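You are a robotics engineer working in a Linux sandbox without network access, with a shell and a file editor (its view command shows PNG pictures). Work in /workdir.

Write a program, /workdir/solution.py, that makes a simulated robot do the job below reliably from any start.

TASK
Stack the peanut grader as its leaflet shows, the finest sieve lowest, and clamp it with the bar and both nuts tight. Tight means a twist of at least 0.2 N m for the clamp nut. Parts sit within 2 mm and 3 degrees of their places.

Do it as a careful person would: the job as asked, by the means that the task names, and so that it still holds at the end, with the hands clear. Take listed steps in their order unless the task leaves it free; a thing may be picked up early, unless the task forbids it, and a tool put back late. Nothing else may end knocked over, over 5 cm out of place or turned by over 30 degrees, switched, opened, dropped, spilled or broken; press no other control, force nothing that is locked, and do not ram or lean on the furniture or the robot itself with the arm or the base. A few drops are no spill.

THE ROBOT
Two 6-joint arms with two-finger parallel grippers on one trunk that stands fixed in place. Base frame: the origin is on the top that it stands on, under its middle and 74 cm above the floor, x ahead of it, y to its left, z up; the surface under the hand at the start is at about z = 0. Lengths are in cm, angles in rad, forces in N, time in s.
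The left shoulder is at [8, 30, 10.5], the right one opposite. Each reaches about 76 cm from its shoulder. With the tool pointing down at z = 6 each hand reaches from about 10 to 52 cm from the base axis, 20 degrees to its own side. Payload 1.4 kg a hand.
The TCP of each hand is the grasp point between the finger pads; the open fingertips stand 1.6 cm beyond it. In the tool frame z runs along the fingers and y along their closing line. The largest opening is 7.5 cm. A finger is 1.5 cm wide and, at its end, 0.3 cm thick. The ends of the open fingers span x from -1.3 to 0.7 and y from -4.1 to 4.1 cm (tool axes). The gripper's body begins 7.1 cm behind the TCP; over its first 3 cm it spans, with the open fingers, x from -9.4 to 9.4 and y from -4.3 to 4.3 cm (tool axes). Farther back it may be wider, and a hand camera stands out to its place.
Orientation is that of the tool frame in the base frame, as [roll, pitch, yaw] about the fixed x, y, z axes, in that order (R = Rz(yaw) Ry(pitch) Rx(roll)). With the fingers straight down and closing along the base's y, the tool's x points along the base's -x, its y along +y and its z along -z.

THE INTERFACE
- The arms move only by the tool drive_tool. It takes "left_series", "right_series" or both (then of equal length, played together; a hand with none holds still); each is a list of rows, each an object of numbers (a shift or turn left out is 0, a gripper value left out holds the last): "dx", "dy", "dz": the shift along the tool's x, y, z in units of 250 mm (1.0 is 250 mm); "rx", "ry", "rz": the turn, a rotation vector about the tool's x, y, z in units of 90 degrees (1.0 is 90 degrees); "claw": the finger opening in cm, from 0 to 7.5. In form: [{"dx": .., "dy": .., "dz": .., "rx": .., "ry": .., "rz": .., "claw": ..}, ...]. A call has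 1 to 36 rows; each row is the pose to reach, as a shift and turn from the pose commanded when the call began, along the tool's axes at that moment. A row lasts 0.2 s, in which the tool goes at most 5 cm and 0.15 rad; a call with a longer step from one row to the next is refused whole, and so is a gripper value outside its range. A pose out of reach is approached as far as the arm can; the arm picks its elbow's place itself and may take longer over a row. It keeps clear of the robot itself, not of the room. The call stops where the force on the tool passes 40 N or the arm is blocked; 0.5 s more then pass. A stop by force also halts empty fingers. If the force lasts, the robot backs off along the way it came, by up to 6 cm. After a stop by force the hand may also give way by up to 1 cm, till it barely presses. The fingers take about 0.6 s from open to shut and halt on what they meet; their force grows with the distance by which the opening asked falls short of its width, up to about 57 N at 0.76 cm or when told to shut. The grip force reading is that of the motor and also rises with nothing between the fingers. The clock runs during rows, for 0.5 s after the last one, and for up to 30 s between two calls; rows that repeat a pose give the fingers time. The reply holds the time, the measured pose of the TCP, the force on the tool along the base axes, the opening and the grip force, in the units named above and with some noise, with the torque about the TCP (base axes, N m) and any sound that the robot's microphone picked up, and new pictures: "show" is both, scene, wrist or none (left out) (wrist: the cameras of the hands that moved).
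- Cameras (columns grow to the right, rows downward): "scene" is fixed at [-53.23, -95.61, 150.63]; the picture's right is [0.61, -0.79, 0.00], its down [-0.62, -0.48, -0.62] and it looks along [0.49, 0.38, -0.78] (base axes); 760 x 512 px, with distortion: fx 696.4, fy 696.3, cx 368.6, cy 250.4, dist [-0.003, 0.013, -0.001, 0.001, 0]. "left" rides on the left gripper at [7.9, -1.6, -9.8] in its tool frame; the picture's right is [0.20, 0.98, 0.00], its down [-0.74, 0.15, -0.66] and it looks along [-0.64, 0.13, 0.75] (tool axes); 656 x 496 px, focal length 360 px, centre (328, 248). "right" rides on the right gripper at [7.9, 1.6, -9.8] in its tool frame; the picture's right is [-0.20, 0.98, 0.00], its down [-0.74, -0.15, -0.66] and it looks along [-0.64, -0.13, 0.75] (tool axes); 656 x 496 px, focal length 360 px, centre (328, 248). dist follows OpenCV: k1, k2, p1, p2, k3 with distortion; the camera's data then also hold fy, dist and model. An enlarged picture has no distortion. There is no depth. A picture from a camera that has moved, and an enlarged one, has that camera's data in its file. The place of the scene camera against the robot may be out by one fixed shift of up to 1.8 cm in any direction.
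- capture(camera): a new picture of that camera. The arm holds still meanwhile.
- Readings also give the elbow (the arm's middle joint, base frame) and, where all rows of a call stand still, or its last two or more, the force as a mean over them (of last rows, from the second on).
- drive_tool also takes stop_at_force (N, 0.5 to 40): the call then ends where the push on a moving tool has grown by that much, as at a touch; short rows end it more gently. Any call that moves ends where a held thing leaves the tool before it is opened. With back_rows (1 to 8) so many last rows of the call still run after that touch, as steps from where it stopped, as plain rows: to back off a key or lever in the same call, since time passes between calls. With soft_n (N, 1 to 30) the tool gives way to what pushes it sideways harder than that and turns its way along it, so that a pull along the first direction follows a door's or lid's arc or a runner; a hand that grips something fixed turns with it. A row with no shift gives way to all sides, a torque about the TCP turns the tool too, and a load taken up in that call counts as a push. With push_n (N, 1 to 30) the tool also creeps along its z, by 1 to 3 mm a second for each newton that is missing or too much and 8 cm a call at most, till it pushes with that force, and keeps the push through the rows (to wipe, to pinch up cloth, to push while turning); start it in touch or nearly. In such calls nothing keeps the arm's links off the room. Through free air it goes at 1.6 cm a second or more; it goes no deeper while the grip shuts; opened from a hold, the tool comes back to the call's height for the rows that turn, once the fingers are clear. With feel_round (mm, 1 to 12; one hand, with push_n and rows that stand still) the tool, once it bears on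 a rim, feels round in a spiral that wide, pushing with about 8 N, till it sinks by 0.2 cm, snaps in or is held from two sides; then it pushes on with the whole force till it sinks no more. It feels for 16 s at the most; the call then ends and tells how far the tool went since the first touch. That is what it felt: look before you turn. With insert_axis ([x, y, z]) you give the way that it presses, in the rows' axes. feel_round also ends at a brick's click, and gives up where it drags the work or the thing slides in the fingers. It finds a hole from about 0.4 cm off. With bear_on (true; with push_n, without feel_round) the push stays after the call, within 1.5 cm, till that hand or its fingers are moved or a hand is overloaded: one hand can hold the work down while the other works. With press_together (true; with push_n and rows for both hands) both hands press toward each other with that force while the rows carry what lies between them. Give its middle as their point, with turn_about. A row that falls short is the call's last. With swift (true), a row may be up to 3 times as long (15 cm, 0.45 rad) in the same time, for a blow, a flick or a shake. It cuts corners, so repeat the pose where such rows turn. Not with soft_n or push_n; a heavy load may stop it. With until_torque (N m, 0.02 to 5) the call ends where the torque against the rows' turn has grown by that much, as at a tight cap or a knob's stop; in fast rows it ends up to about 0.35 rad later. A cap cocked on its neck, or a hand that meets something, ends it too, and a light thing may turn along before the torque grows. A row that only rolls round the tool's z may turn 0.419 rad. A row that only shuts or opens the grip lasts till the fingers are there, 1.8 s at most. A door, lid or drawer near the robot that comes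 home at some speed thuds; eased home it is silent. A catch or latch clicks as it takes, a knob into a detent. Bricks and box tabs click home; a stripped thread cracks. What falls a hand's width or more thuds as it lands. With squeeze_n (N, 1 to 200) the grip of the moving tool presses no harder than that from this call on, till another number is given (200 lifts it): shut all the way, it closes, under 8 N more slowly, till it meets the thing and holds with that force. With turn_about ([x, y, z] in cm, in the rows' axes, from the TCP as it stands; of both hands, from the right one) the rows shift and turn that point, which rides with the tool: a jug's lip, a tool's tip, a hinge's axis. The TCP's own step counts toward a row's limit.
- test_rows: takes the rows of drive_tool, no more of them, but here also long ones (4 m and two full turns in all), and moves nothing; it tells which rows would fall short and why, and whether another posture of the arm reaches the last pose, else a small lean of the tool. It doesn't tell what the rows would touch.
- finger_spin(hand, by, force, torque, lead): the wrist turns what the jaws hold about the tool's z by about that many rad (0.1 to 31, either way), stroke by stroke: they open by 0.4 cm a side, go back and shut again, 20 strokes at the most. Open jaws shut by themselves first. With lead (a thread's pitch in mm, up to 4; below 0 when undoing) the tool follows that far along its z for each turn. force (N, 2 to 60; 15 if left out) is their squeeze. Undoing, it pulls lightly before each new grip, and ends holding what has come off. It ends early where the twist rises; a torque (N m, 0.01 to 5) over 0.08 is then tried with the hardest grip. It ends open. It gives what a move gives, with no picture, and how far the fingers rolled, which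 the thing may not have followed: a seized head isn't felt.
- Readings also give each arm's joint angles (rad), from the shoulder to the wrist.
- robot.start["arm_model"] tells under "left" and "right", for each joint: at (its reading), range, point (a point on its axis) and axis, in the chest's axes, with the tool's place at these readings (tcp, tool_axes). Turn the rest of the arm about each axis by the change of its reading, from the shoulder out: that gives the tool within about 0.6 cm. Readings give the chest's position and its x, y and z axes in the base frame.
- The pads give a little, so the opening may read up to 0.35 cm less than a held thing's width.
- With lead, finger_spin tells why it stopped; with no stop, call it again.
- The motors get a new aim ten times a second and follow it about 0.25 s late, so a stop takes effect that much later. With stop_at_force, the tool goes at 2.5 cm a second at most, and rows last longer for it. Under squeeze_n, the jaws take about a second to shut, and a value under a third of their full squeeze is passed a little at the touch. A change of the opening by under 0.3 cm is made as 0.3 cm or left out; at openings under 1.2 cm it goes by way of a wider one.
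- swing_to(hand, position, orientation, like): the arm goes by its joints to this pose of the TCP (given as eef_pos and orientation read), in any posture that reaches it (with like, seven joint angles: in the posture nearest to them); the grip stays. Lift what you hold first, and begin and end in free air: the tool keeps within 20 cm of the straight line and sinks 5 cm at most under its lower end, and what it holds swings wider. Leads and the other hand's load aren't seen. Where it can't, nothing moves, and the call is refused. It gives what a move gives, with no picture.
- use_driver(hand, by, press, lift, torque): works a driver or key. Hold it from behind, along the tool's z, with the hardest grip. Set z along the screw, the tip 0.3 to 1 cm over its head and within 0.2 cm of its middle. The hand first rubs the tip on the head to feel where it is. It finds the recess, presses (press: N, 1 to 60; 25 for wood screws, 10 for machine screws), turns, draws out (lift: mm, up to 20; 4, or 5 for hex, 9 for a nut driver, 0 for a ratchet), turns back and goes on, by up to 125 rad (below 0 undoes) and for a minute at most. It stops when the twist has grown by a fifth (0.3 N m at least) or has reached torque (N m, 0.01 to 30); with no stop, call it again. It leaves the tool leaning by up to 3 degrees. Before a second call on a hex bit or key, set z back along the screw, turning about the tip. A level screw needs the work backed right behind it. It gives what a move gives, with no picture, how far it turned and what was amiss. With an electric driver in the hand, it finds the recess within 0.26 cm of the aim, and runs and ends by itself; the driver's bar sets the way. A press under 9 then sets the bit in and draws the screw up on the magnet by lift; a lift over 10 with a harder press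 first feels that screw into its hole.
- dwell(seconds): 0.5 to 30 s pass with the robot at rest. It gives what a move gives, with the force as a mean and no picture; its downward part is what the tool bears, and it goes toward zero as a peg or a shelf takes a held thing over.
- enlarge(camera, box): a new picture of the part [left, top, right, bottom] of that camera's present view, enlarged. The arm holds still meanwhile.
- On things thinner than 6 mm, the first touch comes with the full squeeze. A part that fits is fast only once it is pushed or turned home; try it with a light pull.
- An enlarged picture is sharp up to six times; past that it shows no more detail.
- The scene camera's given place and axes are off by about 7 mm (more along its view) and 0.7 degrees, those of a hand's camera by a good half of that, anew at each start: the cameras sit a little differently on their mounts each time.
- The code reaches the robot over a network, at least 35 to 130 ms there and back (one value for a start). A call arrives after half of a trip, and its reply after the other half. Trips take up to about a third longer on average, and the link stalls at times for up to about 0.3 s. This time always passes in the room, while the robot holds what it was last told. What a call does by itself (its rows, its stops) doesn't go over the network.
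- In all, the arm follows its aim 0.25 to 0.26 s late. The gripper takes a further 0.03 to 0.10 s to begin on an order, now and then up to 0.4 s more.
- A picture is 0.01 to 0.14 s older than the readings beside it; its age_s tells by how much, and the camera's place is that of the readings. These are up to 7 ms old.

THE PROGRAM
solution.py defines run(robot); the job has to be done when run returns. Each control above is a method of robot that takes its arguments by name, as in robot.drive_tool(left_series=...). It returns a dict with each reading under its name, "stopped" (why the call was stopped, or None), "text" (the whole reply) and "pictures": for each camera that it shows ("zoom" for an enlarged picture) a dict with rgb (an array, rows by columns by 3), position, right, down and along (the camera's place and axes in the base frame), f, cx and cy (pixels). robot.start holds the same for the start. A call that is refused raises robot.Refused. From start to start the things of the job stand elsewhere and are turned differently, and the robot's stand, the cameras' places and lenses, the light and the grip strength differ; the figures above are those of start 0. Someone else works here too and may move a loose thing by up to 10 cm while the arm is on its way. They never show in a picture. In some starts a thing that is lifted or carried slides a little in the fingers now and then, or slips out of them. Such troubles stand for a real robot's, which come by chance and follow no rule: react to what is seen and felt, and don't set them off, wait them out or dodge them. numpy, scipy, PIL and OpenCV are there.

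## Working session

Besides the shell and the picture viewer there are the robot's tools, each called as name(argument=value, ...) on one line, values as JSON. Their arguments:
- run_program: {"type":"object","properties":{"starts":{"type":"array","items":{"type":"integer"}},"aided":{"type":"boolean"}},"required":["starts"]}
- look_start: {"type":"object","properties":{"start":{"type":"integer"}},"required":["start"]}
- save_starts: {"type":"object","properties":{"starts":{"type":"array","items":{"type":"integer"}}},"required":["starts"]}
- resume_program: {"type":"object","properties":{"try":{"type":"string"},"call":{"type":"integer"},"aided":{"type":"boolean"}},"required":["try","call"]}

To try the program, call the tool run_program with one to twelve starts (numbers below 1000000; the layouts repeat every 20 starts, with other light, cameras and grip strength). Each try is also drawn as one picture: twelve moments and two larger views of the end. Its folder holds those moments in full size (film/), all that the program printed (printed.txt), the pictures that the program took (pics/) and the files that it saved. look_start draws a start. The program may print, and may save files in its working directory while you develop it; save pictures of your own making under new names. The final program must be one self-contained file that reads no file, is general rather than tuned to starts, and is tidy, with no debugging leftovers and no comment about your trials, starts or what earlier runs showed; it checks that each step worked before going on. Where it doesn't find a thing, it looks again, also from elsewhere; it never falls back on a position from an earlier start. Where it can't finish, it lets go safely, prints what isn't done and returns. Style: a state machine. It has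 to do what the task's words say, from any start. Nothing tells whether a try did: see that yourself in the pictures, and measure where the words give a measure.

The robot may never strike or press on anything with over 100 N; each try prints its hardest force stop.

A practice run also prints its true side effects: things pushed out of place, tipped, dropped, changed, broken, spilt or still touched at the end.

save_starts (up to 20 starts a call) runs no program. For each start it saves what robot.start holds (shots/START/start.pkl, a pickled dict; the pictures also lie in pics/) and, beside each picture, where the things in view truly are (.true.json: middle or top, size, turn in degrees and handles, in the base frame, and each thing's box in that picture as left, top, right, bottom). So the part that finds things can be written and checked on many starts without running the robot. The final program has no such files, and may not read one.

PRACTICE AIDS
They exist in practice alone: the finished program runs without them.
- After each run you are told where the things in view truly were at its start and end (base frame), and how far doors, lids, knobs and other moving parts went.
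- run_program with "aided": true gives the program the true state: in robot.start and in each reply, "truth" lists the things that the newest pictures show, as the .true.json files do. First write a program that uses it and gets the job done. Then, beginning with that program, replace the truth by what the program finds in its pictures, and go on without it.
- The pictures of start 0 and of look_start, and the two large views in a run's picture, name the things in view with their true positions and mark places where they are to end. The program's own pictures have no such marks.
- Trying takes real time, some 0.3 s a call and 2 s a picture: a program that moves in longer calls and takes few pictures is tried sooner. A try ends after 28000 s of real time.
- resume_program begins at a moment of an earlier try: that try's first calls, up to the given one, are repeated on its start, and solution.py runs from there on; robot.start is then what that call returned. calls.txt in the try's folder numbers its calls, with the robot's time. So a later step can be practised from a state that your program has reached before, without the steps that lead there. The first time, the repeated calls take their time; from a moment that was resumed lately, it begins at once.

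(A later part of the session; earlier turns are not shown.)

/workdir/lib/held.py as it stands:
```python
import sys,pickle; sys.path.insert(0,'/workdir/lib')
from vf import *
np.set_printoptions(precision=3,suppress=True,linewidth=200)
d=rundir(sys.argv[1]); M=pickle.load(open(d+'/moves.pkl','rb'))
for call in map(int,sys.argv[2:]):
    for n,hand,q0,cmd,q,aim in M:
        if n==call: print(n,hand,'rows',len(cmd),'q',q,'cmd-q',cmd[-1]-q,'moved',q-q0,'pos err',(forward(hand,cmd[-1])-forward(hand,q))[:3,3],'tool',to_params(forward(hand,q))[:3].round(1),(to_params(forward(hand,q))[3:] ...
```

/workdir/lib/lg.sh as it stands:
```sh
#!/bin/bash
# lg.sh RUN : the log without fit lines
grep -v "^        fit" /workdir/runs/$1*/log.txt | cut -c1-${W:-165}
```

View /workdir/view/a.png

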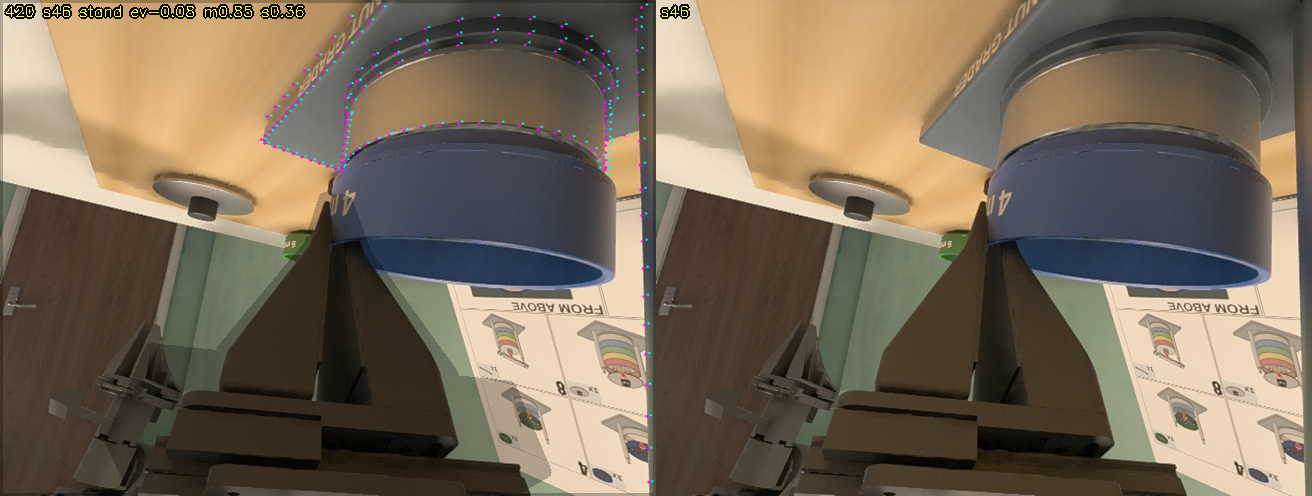

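```bash
cd /workdir; sed -n 1,345p src/50_vision.py
```

```text
# ---------------------------------------------------------------------------------------------------
# Vision: shapes are laid over pictures, scored by their edges and colours, and fitted

DIRECTIONS = 8
GRADIENT_STEP = np.float32(1e-4)
COLOURS = ("red", "yellow", "green", "blue", "slate", "steel", "black", "wood")


def ramp(value, zero, one):
    return np.clip((value - zero) / (one - zero), 0, 1)


def white_balance(rgb):
    """Gains that make the pale parts of a picture grey."""
    pixels = rgb.reshape(-1, 3).astype(np.float32) + 1
    pale = pixels[(pixels.min(1) > 0.76 * pixels.max(1)) & (pixels.max(1) > 90) & (pixels.max(1) < 250)]
    if len(pale) < 2000:
        return np.ones(3, np.float32)
    return np.median(pale.mean(1, keepdims=True) / pale, axis=0)


def colour_maps(rgb):
    """How well each pixel matches each of COLOURS, from 0 to 1."""
    hue, saturation, value = cv2.split(cv2.cvtColor(cv2.GaussianBlur(rgb.astype(np.float32) / 255, (0, 0), 1.0),
                                                    cv2.COLOR_RGB2HSV))

    def near(middle, width):
        return ramp(np.abs(wrap(hue - middle, 360)), width + 8, width)

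    lit = ramp(value, 0.06, 0.12)
    yellow = near(50, 11) * ramp(saturation + 0.02 * (hue - 42), 0.72, 0.86) * lit
    surround = cv2.resize(cv2.blur(cv2.dilate(value[::4, ::4], np.ones((15, 15))), (9, 9)), value.shape[::-1])
    dark = ramp(value / np.maximum(surround, 0.35), 0.42, 0.28)
    return [near(0, 11) * ramp(saturation, 0.45, 0.6) * lit, yellow,
            near(112, 32) * ramp(saturation, 0.33, 0.47) * lit, near(222, 18) * ramp(saturation, 0.25, 0.55) * lit,
            near(205, 40) * ramp(saturation, 0.03, 0.12) * ramp(saturation, 0.62, 0.5) * ramp(value, 0.8, 0.65) * lit,
            ramp(saturation, 0.36, 0.22) * (1 - dark), dark * ramp(saturation * value, 0.14, 0.07),
            near(35, 12) * ramp(saturation, 0.22, 0.34) * (1 - yellow) * lit]


def camera_pose(picture):
    left, _, right = np.linalg.svd(np.column_stack([picture["right"], picture["down"], picture["along"]]))
    return pose(left @ right, picture["position"])


class Shot:
    """A picture with its camera's pose; parts that the robot covers can be blanked."""

    def __init__(self, picture, camera, gains):
        self.rgb, self.focal, self.camera, self.gains = picture["rgb"], picture["f"], camera, gains
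        self.centre = np.array([picture["cx"], picture["cy"]]) - 0.5
        smooth = cv2.GaussianBlur(np.log(self.rgb.astype(np.float32) + 20), (0, 0), 0.9)
        self.gradient = [(cv2.Scharr(smooth, -1, dx, 1 - dx) / 32 / GRADIENT_STEP).astype(np.int16) for dx in (1, 0)]
        self.free = np.pad(np.ones(np.subtract(self.rgb.shape[:2], 6), np.uint8), 3)
        self.pyramid = []
        self.arm = self.joints = None

    def pixels(self, points):
        local = apply(inverse(self.camera), points)
        return self.centre + self.focal * local[..., :2] / np.maximum(local[..., 2:], 0.5)

    def depth(self, points):
        return (points - self.camera[:3, 3]) @ self.camera[:3, 2]

    def shows(self, points):
        column, row = np.clip(np.round(self.pixels(points)), 0, np.subtract(self.free.shape[::-1], 1)).astype(int).T
        return (self.free[row, column] > 0) & (self.depth(points) > 2)

    def silhouette(self, points, border):
        """Which pixels the convex hull of some points covers, with a border."""
        hull, mask = cv2.convexHull(self.pixels(points).astype(np.int32)), np.zeros_like(self.free)
        cv2.fillConvexPoly(mask, hull, 1)
        return cv2.polylines(mask, [hull], True, 1, 2 * border) > 0

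    def blank_balls(self, balls):
        for ball, pixel, depth in zip(balls, self.pixels(balls[:, :3]), self.depth(balls[:, :3])):
            if depth > 2 * ball[3]:
                cv2.circle(self.free, pixel.astype(int).tolist(), int(self.focal * ball[3] / depth), 0, -1)

    def maps(self, level):
        """Evidence for each edge direction and colour, at the picture's size halved level times."""
        if not self.pyramid:
            gradient = [part * GRADIENT_STEP for part in self.gradient]
            edges = [edge_strength(*gradient, np.cos(angle), np.sin(angle))[0]
                     for angle in np.linspace(0, np.pi, DIRECTIONS, endpoint=False, dtype=np.float32)]
            edges = [(edge / (edge + 0.04) * self.free).astype(np.float32) for edge in edges]
            colours, free = colour_maps(self.rgb * self.gains), self.free.astype(np.float32)
            for _ in range(6):
                edges = [cv2.dilate(edge, np.ones((3, 3))) for edge in edges]
                soft = np.array([cv2.GaussianBlur(edge, (0, 0), 1.0) for edge in edges])
                layers = np.concatenate([soft - 0.5 * soft.mean(0) - 0.15, np.array(colours) - 0.5]) * free
                self.pyramid.append(np.pad((100 * layers).astype(np.int8), ((0, 0), (1, 1), (1, 1))))
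                edges = [edge[::2, ::2] for edge in edges]
                colours, free = [cv2.pyrDown(colour.astype(np.float32)) for colour in colours], cv2.pyrDown(free)
        return self.pyramid[min(level, 5)], 2 ** min(level, 5)

    def nearest_edges(self, pixels, normals, reach):
        """For each pixel, how far along its normal an edge lies, and how clear that edge is."""
        shifts = np.arange(-reach - 1, reach + 1.01, 0.5)
        where = (pixels[:, None] + normals[:, None] * shifts[:, None]).astype(np.float32)
        gradient = [cv2.remap(part, where, None, cv2.INTER_LINEAR) * GRADIENT_STEP for part in self.gradient]
        strength, across = edge_strength(*gradient, normals[:, None, :1], normals[:, None, 1:])
        peaks = np.zeros_like(strength)
        peaks[:, 2:-2] = strength[:, 2:-2] * (across[:, 2:-2] >= across[:, 3:-1]) * (across[:, 2:-2] > across[:, 1:-3])
        clear = peaks / (peaks + 0.03) * (peaks > 0.008)
        rows, best = np.arange(len(pixels)), np.maximum((clear * np.exp(-(shifts / reach) ** 2)).argmax(1), 2)
        before, peak, after = (across[rows, best + step] for step in (-2, 0, 2))
        fine = np.clip(0.5 * (after - before) / np.maximum(2 * peak - before - after, 1e-6), -0.5, 0.5)
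        return shifts[best] + fine, clear[rows, best]


def edge_strength(dx, dy, cos, sin):
    across, along = (np.sqrt(np.einsum("...i,...i", part, part)) for part in (dx * cos + dy * sin, dx * sin - dy * cos))
    return np.maximum(across - 1.3 * along, 0), across


class Overlay:
    """What a shot would show of some things in a scene, moved as one about a pivot."""

    def __init__(self, shot, scene, names, pivot, shapes=SHAPES):
        self.shot, self.pivot = shot, pose(np.eye(3), pivot)
        eye = shot.camera[:3, 3]
        rows, layers, weights = [], [], []
        for name in names:
            shape, frame = shapes[name], scene[name]
            lines = shape.edges + [flanks(tube, apply(inverse(frame), eye), count) for tube, count in shape.outlines]
            for label, part in [("edge", np.vstack(lines))] + list(shape.spots.items()):
                rows.append(np.hstack([apply(frame, part[:, :3]), part[:, 3:] @ frame[:3, :3].T]))
                layer = -1 if label.endswith("edge") else DIRECTIONS + COLOURS.index(label.split()[-1])
                weight = (2.5 if layer < 0 else 1.0) * (-0.5 if label.startswith("not") else 1.0)
                layers.append(np.full(len(part), layer))
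                weights.append(np.full(len(part), weight))
        rows, layers, weights = np.vstack(rows), np.concatenate(layers), np.concatenate(weights)
        own = np.ones(len(rows), bool)
        for name in names:
            own &= ~hidden(shapes[name].solids, scene[name], rows[:, :3], eye)
        for layer, weight in set(zip(layers, weights)):
            group = (layers == layer) & (weights == weight)
            weights[group] /= max(1, (group & own).sum())
        self.edge_count = (own & (layers < 0) & (weights > 0)).sum()
        for name in set(scene) - set(names) - {"board"}:
            own &= ~hidden(shapes[name].solids, scene[name], rows[:, :3], eye)
        own &= shot.depth(rows[:, :3]) > 2
        self.points, self.tangents = rows[own, :3] - pivot, rows[own, 3:]
        self.layers, self.weights = layers[own], weights[own]
        self.is_edge = self.layers < 0
        normals = self.project(np.zeros(6))[2]
        self.layers[self.is_edge] = np.round(bearing(normals) * DIRECTIONS / np.pi) % DIRECTIONS
        self.is_edge &= self.weights > 0

    def project(self, step):
        """The edge points' places, pixels and normals, and how their pixels move along these with the step."""
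        frame, shot = nudged(self.pivot, step), self.shot
        points = apply(frame, self.points[self.is_edge])
        pixels = shot.pixels(points)
        normals = (shot.pixels(points + 0.01 * self.tangents[self.is_edge] @ frame[:3, :3].T) - pixels)[:, ::-1] * [1, -1]
        normals /= norm(normals)[:, None] + 1e-12
        rates = np.column_stack([normals * shot.focal, -((pixels - shot.centre) * normals).sum(1)])
        rates = rates @ shot.camera[:3, :3].T / np.maximum(shot.depth(points), 2)[:, None]
        return points, pixels, normals, np.hstack([rates, np.cross(points - frame[:3, 3], rates)])

    def evidence(self, steps, tolerance, colour=1.0):
        """How much the picture's edges, and its colours by that share, speak for each step, allowing for so many pixels."""
        maps, scale = self.shot.maps(int(max(0, round(np.log2(tolerance / 2)))))
        lens = np.column_stack([np.eye(3)[:, :2] * self.shot.focal / scale, [*(self.shot.centre / scale + 1.5), 1]])
        matrices = (lens @ (inverse(self.shot.camera) @ nudged(self.pivot, steps))[:, :3]).astype(np.float32)
        homogeneous = np.vstack([self.points.T, np.ones(len(self.points))]).astype(np.float32)
        u, v, w = (matrices[:, row] @ homogeneous for row in range(3))
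        w = np.maximum(w, 0.5)
        _, height, width = maps.shape
        cells = np.clip(v / w, 0, height - 1).astype(np.int32) * width + np.clip(u / w, 0, width - 1).astype(np.int32)
        weights = np.where(self.layers < DIRECTIONS, 0.01, 0.01 * colour) * self.weights
        return maps.ravel()[cells + (self.layers * height * width).astype(np.int32)] @ weights.astype(np.float32)

    def polish(self, step, prior, reaches=(4, 3, 2, 2)):
        """Fit the edges from a nearby step; prior is the inverse covariance of steps about zero."""
        information, matched = prior, np.zeros(0)
        for reach in reaches:
            points, pixels, normals, rates = self.project(step)
            shown = self.shot.shows(points)
            if shown.sum() < 8:
                return Fit(step, np.linalg.inv(prior))
            noise = np.hypot(0.6, 0.025 * self.shot.focal / self.shot.depth(points[shown]))
            gaps, clear = self.shot.nearest_edges(pixels[shown], normals[shown], max(reach, round(np.median(noise))))
            rates, change = rates[shown], np.zeros(6)
            for _ in range(3):
                misfit = (gaps - rates @ change) / noise
                weights = clear / noise ** 2 / (1 + (2 * misfit / reach) ** 2) * min(1, 40 / len(gaps))
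                information = prior + rates.T @ (rates * weights[:, None])
                change = np.linalg.solve(information, rates.T @ (weights * gaps) - prior @ step)
            step = offset(self.pivot, nudged(nudged(self.pivot, step), change))
            matched = np.minimum(1, 2 * clear) * (np.abs(misfit) < 1.5)
        evidence, sharpness = (self.evidence(step[None], 2 * np.median(noise), colour)[0] for colour in (1.0, 0.25))
        return Fit(step, np.linalg.inv(information), evidence, sharpness, matched.mean(), len(matched) / self.edge_count)

    def swarm(self, covariance, metric, colour):
        """The steps that the picture speaks for most, narrowed down from coarse to fine."""
        prior, tolerance = np.linalg.inv(covariance), 2.0
        while np.linalg.det(np.eye(6) + covariance @ metric / tolerance ** 2) > 60 ** 2:
            tolerance *= 2
        steps = 1.2 * RANDOM.normal(size=(2500, 6)) @ np.linalg.cholesky(covariance).T
        while tolerance >= 2:
            jitter = np.linalg.cholesky(np.linalg.inv(2 * prior + 2 * metric / tolerance ** 2)).T
            for scale in (1.0, 0.6):
                scores = self.evidence(steps, tolerance, colour) - unlikeliness(steps, prior)
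                best = steps[np.argsort(-scores)[:60 if tolerance > 2 else 20]]
                children = best[RANDOM.integers(len(best), size=700)] + scale * RANDOM.normal(size=(700, 6)) @ jitter
                steps = np.vstack([best, children])
            tolerance /= 2
        return list(best[::4])

    def neighbours(self, step, prior, metric):
        """Promising steps a few pixels from this one and from each other; edges that run side by side are easily mixed up."""
        jitter = np.linalg.cholesky(np.linalg.inv(prior / 4 + metric / 6)).T
        steps = step + RANDOM.normal(size=(1500, 6)) @ jitter * RANDOM.uniform(0.3, 1.5, (1500, 1))
        chosen = [step]
        for other in steps[np.argsort(unlikeliness(steps, prior) - self.evidence(steps, 2, 0.0))[:300]]:
            apart = chosen - other
            if len(chosen) <= 8 and ((apart @ metric) * apart).sum(1).min() > 1.5 ** 2:
                chosen.append(other)
        return chosen[1:]


def unlikeliness(steps, prior):
    return 0.004 * ((steps @ prior) * steps).sum(-1)


@dataclass
class Fit:
    """A step of a shape, its covariance, the evidence for it, and the shares of edges matched and in view.

    Evidence and merit tell what a thing is; sharpness and closeness, which trust colours less, tell just where.
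    """
    step: np.ndarray
    covariance: np.ndarray
    evidence: float = -1.0
    sharpness: float = -1.0
    matched: float = 0.0
    seen: float = 0.0
    frame: np.ndarray = None

    @property
    def merit(self):
        return self.evidence + 1.5 * self.matched * self.seen

    @property
    def closeness(self):
        return self.sharpness + 1.5 * self.matched * self.seen


def spread(shift, lift, tilt, yaw):
    return np.diag(np.square([shift, shift, lift, tilt * DEG, tilt * DEG, yaw * DEG]))


def locate(shot, scene, names, covariance, frame=None, shapes=SHAPES, rough=False):
    """Find things near their places in the scene; covariance is that of the frame that they move with."""
    frame = scene[names[0]] if frame is None else frame
    overlay = Overlay(shot, scene, names, frame[:3, 3], shapes)
    prior = np.linalg.inv(covariance)
    points, _, _, rates = overlay.project(np.zeros(6))
    inside = norm(shot.pixels(points) - shot.centre) < 1.3 * norm(shot.centre)
    if inside.sum() < 8:
        return Fit(np.zeros(6), covariance, frame=frame)
    metric = rates[inside].T @ rates[inside] / inside.sum()

    def worth(fit):
        return (fit.merit if rough else fit.closeness) - unlikeliness(fit.step, prior)

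    steps = overlay.swarm(covariance, metric, 1.0) + ([] if rough else overlay.swarm(covariance, metric, 0.0))
    fit = max((overlay.polish(step, prior) for step in steps), key=worth)
    if not rough:
        fit = max([fit] + [overlay.polish(step, prior, (3, 2, 2)) for step in overlay.neighbours(fit.step, prior, metric)], key=worth)
    found = nudged(frame, fit.step)
    moved = scene | {name: found @ inverse(frame) @ scene[name] for name in names}
    last = Overlay(shot, moved, names, found[:3, 3], shapes)
    last.points = apply(pose(frame[:3, :3] @ found[:3, :3].T, np.zeros(3)), last.points)
    last.tangents, last.pivot = last.tangents @ found[:3, :3] @ frame[:3, :3].T, overlay.pivot
    fit = last.polish(fit.step, prior, (3, 2, 2))
    fit.frame = nudged(frame, fit.step)
    return fit


def attitudes(name, tumbled=False):
    """The orientations in which to look for a thing: upright, or also leaning, on its side and upside down."""
    if name == "board":
        return turn(2, np.arange(80, 101, 2.5) * DEG)
    if not SHAPES[name].round:
        yaws, rolls = grid(np.arange(-90, 90, 7.5) * DEG, [0, np.pi / 2] if tumbled else [0])
        return turn(2, yaws) @ turn(0, rolls)
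    rings = ((0, 1), (18, 6), (45, 8), (90, 12), (160, 6), (180, 1)) if tumbled else ((0, 1),)
    return np.concatenate([turn(2, np.arange(count) * 2 * np.pi / count) @ turn(1, tilt * DEG) for tilt, count in rings])


def scan(shots, name, middle, half, z, count=4, tumbled=False, world=None):
    """The likeliest poses of a thing at height z within a rectangle, best first.

    With a world, z counts from the board or the table, and only places that are open to the thing count.
    """
    shape = SHAPES[name]
    pace = min(1.0, 0.3 * shape.radius) * (2 if name == "board" else 1)
    cell = 14.0
    across = np.arange(pace / 2 - cell / 2, cell / 2, pace)
    steps = np.zeros((len(across) ** 2, 6))
    steps[:, :2] = np.column_stack(grid(across, across))
    hits = []
    counts = np.ceil(2 * np.asarray(half) / cell)
    for x, y in zip(*grid(*(centre + cell * (np.arange(n) - (n - 1) / 2) for centre, n in zip(middle, counts)))):
        place = np.array([x, y, z])
        views = [(shot, 1.0) for shot in shots]
        if world is not None:
            steps[:, 2] = BOARD_TOP * (edge_gap(world.things["board"], place + steps[:, :3]) > -0.4 * shape.radius)
            views = [(shot, clarity(shot, place + steps[:, :3])) for shot in shots]
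            views = [(shot, weights) for shot, weights in views if weights.max() > 0.1]
        for rot in attitudes(name, tumbled) if views else ():
            sag = (shape.radius if shape.round else 0) * norm(rot[:2, 2]) + shape.height * max(0, -rot[2, 2])
            frame, scores = pose(rot, place + sag * UP), 0
            for shot, weights in views:
                tolerance = max(2.0, 0.8 * pace * shot.focal / max(norm(place - shot.camera[:3, 3]), 12))
                scores += weights * Overlay(shot, {name: frame}, [name], place).evidence(steps, tolerance)
            frames = shifted(frame, steps[:, :3])
            scores *= (world is None or world.is_open(name, frames)) / (0.5 + sum(weights for _, weights in views))
            hits += [(scores[index], frames[index]) for index in np.argsort(-scores)[:3] if scores[index] > 0]
    poses = []
    for _, frame in sorted(hits, key=lambda hit: -hit[0])[:300]:
        if len(poses) < count and all(norm(offset(frame, kept) * [1, 1, 0, 7, 7, 7]) > 2.5 for kept in poses):
            poses.append(frame)
    return poses


def finger_shape(opening):
    """The outline of the two fingers, in the tool's frame."""
    corners = np.array([[0.68, -0.04, 1.31], [-0.58, -0.03, 1.22], [-4.66, 0.2, -3.31], [0.71, 0.26, 1.5],
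                        [0.73, 0.76, -1.3], [0.69, 2.39, -5.11], [0.73, 0.34, -5.51]]) + [0, opening / 2, 0]
    lines = ((0, 1, 5), (1, 2, 20), (3, 4, 16), (4, 5, 20), (0, 6, 10))
    return Shape([], [segment(corners[a] * [1, side, 1], corners[b] * [1, side, 1], count)
                      for side in (1, -1) for a, b, count in lines], [], {})


def gripper_hulls(opening):
    """Convex pieces that cover the gripper as its own camera sees it, in the tool's frame."""
    levels = ((1.6, -0.6, 0.3), (-1.3, -2.9, 0.78), (-5.4, -6.5, 2.65), (-6.5, -7.5, 2.75))
    hulls = [[(x, side * (opening / 2 + y), z) for z, far, thick in pair for x in (0.73, far) for y in (0, thick)]
             for side in (1, -1) for pair in zip(levels, levels[1:])]
    half = max(4.3, opening / 2 + 2.7)
    return [np.array(hull) for hull in hulls + [list(zip(*grid([0.75, -9.4], [-half, half], [-5.6, -7.5])))]]
```

```bash
cd /workdir; W=150 lib/lg.sh 037_start10 | awk '/^reach red/{f=1} f' | grep -v settle | head -90; python lib/held.py 037_start10 332 371 381 418 434
```

```text
reach red [197] t=420 cpu=61 real=537
    plan red left lean 30 side -1.0 pick 20 place [-60.  30.] final True goal [43.82  0.83 13.6 ] slant 0
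grasp red [200] t=426 cpu=62 real=541
    shut [204] 0.29
carry red [206] t=434 cpu=63 real=552
    sight [208] [11.39  0.58 -2.23] [-0.31 -0.6  -0.15] load [1.17 4.89 2.6 ] F [-2.7, 4.5, -5.7] TRUE [ -0.5  -11.41  14.65] tilt 0
align red [209] t=444 cpu=63 real=562
    sight [210] [ 0.17 -0.02 -1.9 ] [-0.02 -1.    0.27] load [1.16 4.86 2.59] F [-8.1, 6.2, -6.3] TRUE [-0.02 -0.2  14.25] tilt 0
    sight [216] [ 0.04 -0.01 -0.84] [-0.48  0.42 -0.36] load [1.16 4.88 2.61] F [7.4, -5.0, 2.9] TRUE [-0.1   0.01 13.25] tilt 0
    sight [222] [ 0.1  -0.15 -1.01] [-0.39 -0.67  0.49] load [1.16 4.88 2.61] F [-2.9, 1.7, -2.3] TRUE [-0.21 -0.08 13.45] tilt 0
    sight [228] [ 0.01 -0.03 -0.98] [-0.01  0.43 -0.48] load [1.15 4.88 2.61] F [1.6, -1.1, -3.9] TRUE [-0.09  0.11 13.35] tilt 0
lower red [228] t=467 cpu=65 real=594
    sight [230] [-0.07 -0.    0.02] [-0.03  0.47  0.22] load [1.17 4.88 2.58] F [5.5, -4.4, 5.8] TRUE [-0.1   0.01 12.35] tilt 0
    relax [230] twist 0.1 F [5.5, -4.4, 5.8] grip 57.3
release red [231] t=471 cpu=66 real=609
inspect red [233] t=474 cpu=66 real=612
    placed [235] red [-0.05  0.18 12.29] tilt 0.2 TRUE [-0.1   0.01 12.35] tilt 0
    placed [238] red [-0.18  0.16 12.31] tilt 0.0 TRUE [-0.1   0.01 12.35] tilt 0
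reach red [238] t=493 cpu=66 real=625
    plan red left lean 35 side -1.0 pick -50 place [-40.  35.] final True goal [43.79  0.93 13.6 ] slant 0
grasp red [242] t=507 cpu=67 real=635
    shut [246] 0.29
carry red [248] t=516 cpu=67 real=646
align red [248] t=516 cpu=67 real=646
    sight [249] [ 0.02 -0.13 -3.35] [-0.73  1.4   0.15] load [1.31 4.89 2.31] F [-7.3, 5.5, -6.7] TRUE [-0.34 -0.37 15.65] tilt 0
    sight [256] [ 0.24  0.05 -0.68] [-0.95 -0.28  0.07] load [1.32 4.88 2.32] F [4.1, -3.1, 1.5] TRUE [-0.24 -0.38 13.05] tilt 0
    sight [263] [-0.05 -0.08 -1.02] [-0.03 -0.09 -0.04] load [1.31 4.88 2.32] F [-4.4, 2.1, -4.0] TRUE [-0.32 -0.17 13.55] tilt 0
lower red [263] t=534 cpu=68 real=672
    sight [265] [-0.17  0.07 -0.  ] [-0.59  0.26 -0.26] load [1.17 4.89 2.42] F [8.2, -5.7, 5.6] TRUE [-0.32 -0.17 12.45] tilt 0
centre red [265] t=537 cpu=69 real=684
    sight [272] [ 0.01 -0.05 -0.34] [ 0.88 -0.03  0.81] load [1.3  4.9  2.33] F [2.8, -3.7, 1.1] TRUE [-0.23 -0.28 12.75] tilt 0
release red [272] t=546 cpu=69 real=721
inspect red [274] t=549 cpu=69 real=725
    placed [276] red [ 0.   -0.06 12.25] tilt 0.2 TRUE [-0.12 -0.19 12.35] tilt 0
choose red [276] t=552 cpu=69 real=728
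reach lid [278] t=558 cpu=69 real=732
    plan lid right lean 40 side 0.0 pick -60 place [20. 40.] final True goal [43.62  1.04 16.35] slant 0
grasp lid [281] t=563 cpu=70 real=736
    shut [285] 2.69
      [286 drive_tool] stopped in row 5 (right hand): the held thing left the tool; the commanded pose is now the measured one stopped in row 5 (right
  TROUBLE right arm: stopped in row 5 (right hand): the held thing left the tool; the commanded pose is now the measured one
recover lid [286] t=571 cpu=70 real=745
choose lid [289] t=575 cpu=70 real=747
find lid [291] t=578 cpu=70 real=749
reach lid [297] t=592 cpu=71 real=761
    plan lid right lean 40 side 0.0 pick -55 place [20. 40.] final True goal [43.62  1.04 16.35] slant 0
grasp lid [300] t=600 cpu=71 real=767
    shut [304] 2.69
carry lid [306] t=608 cpu=72 real=778
    sight [308] [11.63  1.25 -2.12] [ 0.31 -0.54 -1.03] load [ 1.21 -0.02  2.71] F [-2.9, -6.5, -7.2] TRUE [  0.07 -11.77  17.35] tilt 0
align lid [309] t=618 cpu=72 real=788
    sight [310] [ 0.42  0.21 -1.31] [ 0.48 -0.62 -2.1 ] load [ 1.21 -0.02  2.71] F [-7.1, -6.5, -7.0] TRUE [ 0.04 -0.61 16.55] tilt 0
    sight [317] [-0.03  0.11 -1.  ] [-0.14 -0.21  0.26] load [ 1.21 -0.01  2.71] F [-2.8, -2.9, -3.9] TRUE [-0.01 -0.1  16.15] tilt 0
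lower lid [317] t=627 cpu=73 real=799
    sight [319] [-0.2  -0.06  0.13] [-0.08  0.63  0.33] load [ 1.21 -0.01  2.7 ] F [5.3, 6.4, 8.0] TRUE [-0.19  0.12 15.15] tilt 0
centre lid [319] t=630 cpu=73 real=809
    sight [326] [ 0.06 -0.   -0.18] [-0.1  -0.07  0.06] load [ 1.2  -0.01  2.71] F [1.5, 2.5, 1.4] TRUE [-0.12 -0.19 15.35] tilt 0
release lid [326] t=639 cpu=73 real=839
inspect lid [328] t=642 cpu=73 real=843
    placed [330] lid [-0.12 -0.11 15.06] tilt 0.2 TRUE [-0.12 -0.19 15.15] tilt 0
  TROUBLE the left hand is held back
recover lid [332] t=657 cpu=74 real=852
inspect lid [334] t=660 cpu=74 real=854
    placed [336] lid [-0.17 -0.15 15.08] tilt 0.2 TRUE [-0.12 -0.19 15.15] tilt 0
    placed [339] lid [-0.08 -0.23 15.13] tilt 0.7 TRUE [-0.12 -0.19 15.15] tilt 0
reach lid [339] t=675 cpu=74 real=863
    plan lid right lean 45 side 0.0 pick 20 place [15. 45.] final True goal [43.85  1.09 16.35] slant 0
grasp lid [343] t=690 cpu=74 real=871
    shut [348] 2.69
carry lid [350] t=699 cpu=75 real=886
align lid [350] t=699 cpu=75 real=886
    sight [351] [ 0.31  0.15 -2.82] [-0.17  0.89 -1.09] load [ 1.44 -0.01  2.59] F [-6.3, -5.8, -6.0] TRUE [ 0.06 -0.41 18.05] tilt 0
    sight [358] [ 0.   -0.05 -0.98] [0.31 0.18 0.24] load [ 1.44 -0.    2.58] F [2.2, 3.2, 2.8] TRUE [-0.11 -0.09 16.25] tilt 0
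lower lid [358] t=708 cpu=75 real=897
    sight [360] [ 0.02 -0.08  0.07] [-0.28  0.48 -1.4 ] load [ 1.46 -0.02  2.54] F [4.1, 6.5, 5.2] TRUE [-0.21 -0.08 15.15] tilt 0
    relax [360] twist -0.06 F [4.1, 6.5, 5.2] grip 57.0
release lid [361] t=713 cpu=75 real=911
inspect lid [363] t=716 cpu=75 real=914
    placed [365] lid [-0.19 -0.08 15.08] tilt 0.5 TRUE [-0.21 -0.08 15.15] tilt 0
    placed [368] lid [-0.19 -0.11 15.08] tilt 0.3 TRUE [-0.21 -0.08 15.15] tilt 0
reach lid [368] t=731 cpu=76 real=924
    plan lid left lean 45 side 0.0 pick -5 place [-5. 45.] final True goal [43.75  0.94 16.35] slant 0
  TROUBLE the left hand is held back
recover lid [371] t=744 cpu=76 real=931
inspect lid [373] t=746 cpu=76 real=932
    placed [375] lid [-0.2  -0.05 15.06] tilt 0.3 TRUE [-0.21 -0.08 15.15] tilt 0
    placed [378] lid [-0.19 -0.06 15.07] tilt 0.3 TRUE [-0.21 -0.08 15.15] tilt 0
reach lid [378] t=761 cpu=77 real=942
    plan lid left lean 45 side 0.0 pick -5 place [-5. 45.] final True goal [43.74  1.01 16.35] slant 0
  TROUBLE the left hand is held back
332 left rows 23 q [0.756 0.189 1.106 1.299 1.722 0.915] cmd-q [-0.032  0.031  0.014 -0.024  0.035 -0.017] moved [ 1.378  0.211 -0.503  0.111  0.164  0.887] pos err [ 1.912  0.856 -1.419] tool [33.9  2.3 26.7] [  7.  26. -20.]
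371 left rows 27 q [0.808 0.354 1.03  1.096 2.015 0.589] cmd-q [-0.037  0.05   0.027 -0.068 -0.001 -0.034] moved [ 1.429  0.371 -0.579 -0.122  0.471  0.575] pos err [ 2.332  0.214 -2.388] tool [41.1  0.4 25. ] [-5. 45. -3.]
381 left rows 27 q [0.818 0.374 1.021 1.083 2.027 0.595] cmd-q [-0.048  0.036  0.034 -0.066 -0.008 -0.042] moved [ 1.43   0.406 -0.612 -0.114  0.483  0.575] pos err [ 2.391  0.812 -2.093] tool [41.4 -0.3 24.6] [-5. 45. -3.]
418 left rows 28 q [ 1.171 -0.257  2.306  0.435  1.881  0.451] cmd-q [-0.074  0.056  0.031 -0.078 -0.031 -0.036] moved [ 1.787 -0.235  0.692 -0.756  0.335  0.426] pos err [ 1.946  0.461 -1.933] tool [21.2  2.5  8.8] [-36.  41.  -3.]
434 left rows 12 q [ 1.175 -0.169  2.434  0.205  1.867  0.449] cmd-q [-0.068  0.064  0.044 -0.084 -0.014 -0.044] moved [-0.078  0.042  0.075 -0.136  0.005 -0.008] pos err [ 1.716  1.265 -2.479] tool [21.1  1.7  4.3] [-37.  41.  -4.]
```

```bash
cd /workdir; ls runs/037_start10/film; sed -n '330,334p;369,372p' runs/037_start10/calls.txt | cut -c1-260; python lib/held.py 037_start10 $(seq 234 242) $(seq 276 278) $(seq 329 340) | grep left
```

```text
00_0s.png
01_28s.png
02_83s.png
03_113s.png
04_141s.png
05_226s.png
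06_284s.png
07_402s.png
08_498s.png
09_622s.png
10_859s.png
11_902s.png
330 645.6 s drive_tool
331 651.6 s drive_tool
332 656.9 s drive_tool
333 658.6 s drive_tool
334 660.4 s drive_tool
369 736.4 s drive_tool
370 737.5 s drive_tool
371 743.5 s drive_tool
372 744.5 s drive_tool
234 left rows 15 q [0.568 0.253 1.072 1.355 1.616 0.933] cmd-q [-0.001  0.028 -0.022  0.032 -0.022 -0.012] moved [-0.133 -0.19   0.032  0.233  0.243  1.184] pos err [-0.278 -0.151 -0.582] tool [37.6  6.5 25. ] [ 18.  18. -19.]
235 left rows 1 q [0.568 0.253 1.072 1.355 1.612 0.931] cmd-q [-0.001  0.028 -0.023  0.032 -0.018 -0.01 ] moved [-0.001 -0.     0.     0.    -0.003 -0.002] pos err [-0.258 -0.141 -0.582] tool [37.6  6.5 25. ] [ 18.  18. -20.]
236 left rows 22 q [-0.617 -0.018  1.63   1.18   1.56   0.034] cmd-q [-0.007  0.016 -0.027 -0.02  -0.008 -0.012] moved [-1.184 -0.271  0.558 -0.176 -0.052 -0.897] pos err [0.821 0.745 0.391] tool [30.9 47.3 17.8] [37. 20. -1.]
240 left rows 2 q [-0.615 -0.017  1.626  1.178  1.563  0.035] cmd-q [-0.009  0.016 -0.022 -0.018 -0.011 -0.013] moved [ 0.002  0.001 -0.004 -0.001  0.003  0.001] pos err [0.721 0.685 0.281] tool [31.  47.4 17.9] [37. 20. -1.]
241 left rows 29 q [ 0.721  0.405  1.044  1.083  1.492 -0.07 ] cmd-q [ 0.011  0.02   0.02  -0.032  0.008  0.001] moved [ 1.336  0.422 -0.581 -0.095 -0.071 -0.105] pos err [ 0.22  -0.697 -1.245] tool [40.  -1.2 21.5] [-47.  35.  -1.]
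242 left rows 1 q [ 0.721  0.405  1.045  1.083  1.492 -0.07 ] cmd-q [ 0.011  0.02   0.02  -0.031  0.008  0.001] moved [ 0.  0.  0. -0.  0.  0.] pos err [ 0.22  -0.687 -1.235] tool [40.  -1.2 21.5] [-47.  35.  -1.]
276 left rows 1 q [ 0.557  0.272  1.095  1.278  1.28  -0.136] cmd-q [-0.007 -0.018 -0.034  0.033 -0.021 -0.011] moved [-0.001 -0.001 -0.004  0.003 -0.001 -0.002] pos err [-0.531  0.315  1.51 ] tool [37.1  5.7 24. ] [-47.  31. -11.]
277 left rows 24 q [-0.622 -0.022  1.609  1.189  1.557  0.029] cmd-q [-0.004  0.013 -0.01  -0.031  0.021  0.017] moved [-1.179 -0.293  0.514 -0.09   0.278  0.165] pos err [0.598 0.918 0.064] tool [31.  47.5 18.5] [37. 21. -1.]
332 left rows 23 q [0.756 0.189 1.106 1.299 1.722 0.915] cmd-q [-0.032  0.031  0.014 -0.024  0.035 -0.017] moved [ 1.378  0.211 -0.503  0.111  0.164  0.887] pos err [ 1.912  0.856 -1.419] tool [33.9  2.3 26.7] [  7.  26. -20.]
333 left rows 2 q [0.755 0.187 1.108 1.298 1.72  0.915] cmd-q [-0.031  0.033  0.012 -0.022  0.036 -0.017] moved [-0.002 -0.002  0.002 -0.001 -0.001 -0.   ] pos err [ 1.892  0.806 -1.449] tool [33.9  2.4 26.7] [  7.  26. -20.]
334 left rows 6 q [0.774 0.272 0.802 1.509 1.715 0.921] cmd-q [-0.021  0.027  0.018 -0.011  0.007 -0.007] moved [ 0.019  0.085 -0.306  0.211 -0.005  0.006] pos err [ 1.146  0.229 -1.406] tool [32.7  2.4 30.8] [  6.  26. -20.]
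335 left rows 7 q [0.711 0.138 1.108 1.197 1.438 0.298] cmd-q [-0.037 -0.016  0.038 -0.052 -0.01  -0.032] moved [-0.063 -0.134  0.306 -0.312 -0.278 -0.623] pos err [ 1.374  0.727 -0.076] tool [33.2  1.9 29.3] [-32.  38. -17.]
336 left rows 1 q [0.711 0.136 1.111 1.194 1.437 0.298] cmd-q [-0.037 -0.014  0.035 -0.049 -0.01  -0.032] moved [-0.    -0.002  0.003 -0.003 -0.001 -0.001] pos err [ 1.374  0.727 -0.086] tool [33.2  1.9 29.3] [-32.  38. -17.]
337 left rows 25 q [-0.609 -0.046  1.64   1.211  1.541  0.014] cmd-q [-0.014  0.035 -0.032 -0.053  0.037 -0.001] moved [-1.32  -0.182  0.528  0.017  0.104 -0.284] pos err [1.151 2.104 0.171] tool [30.3 46.2 18.2] [35. 19. -2.]
```

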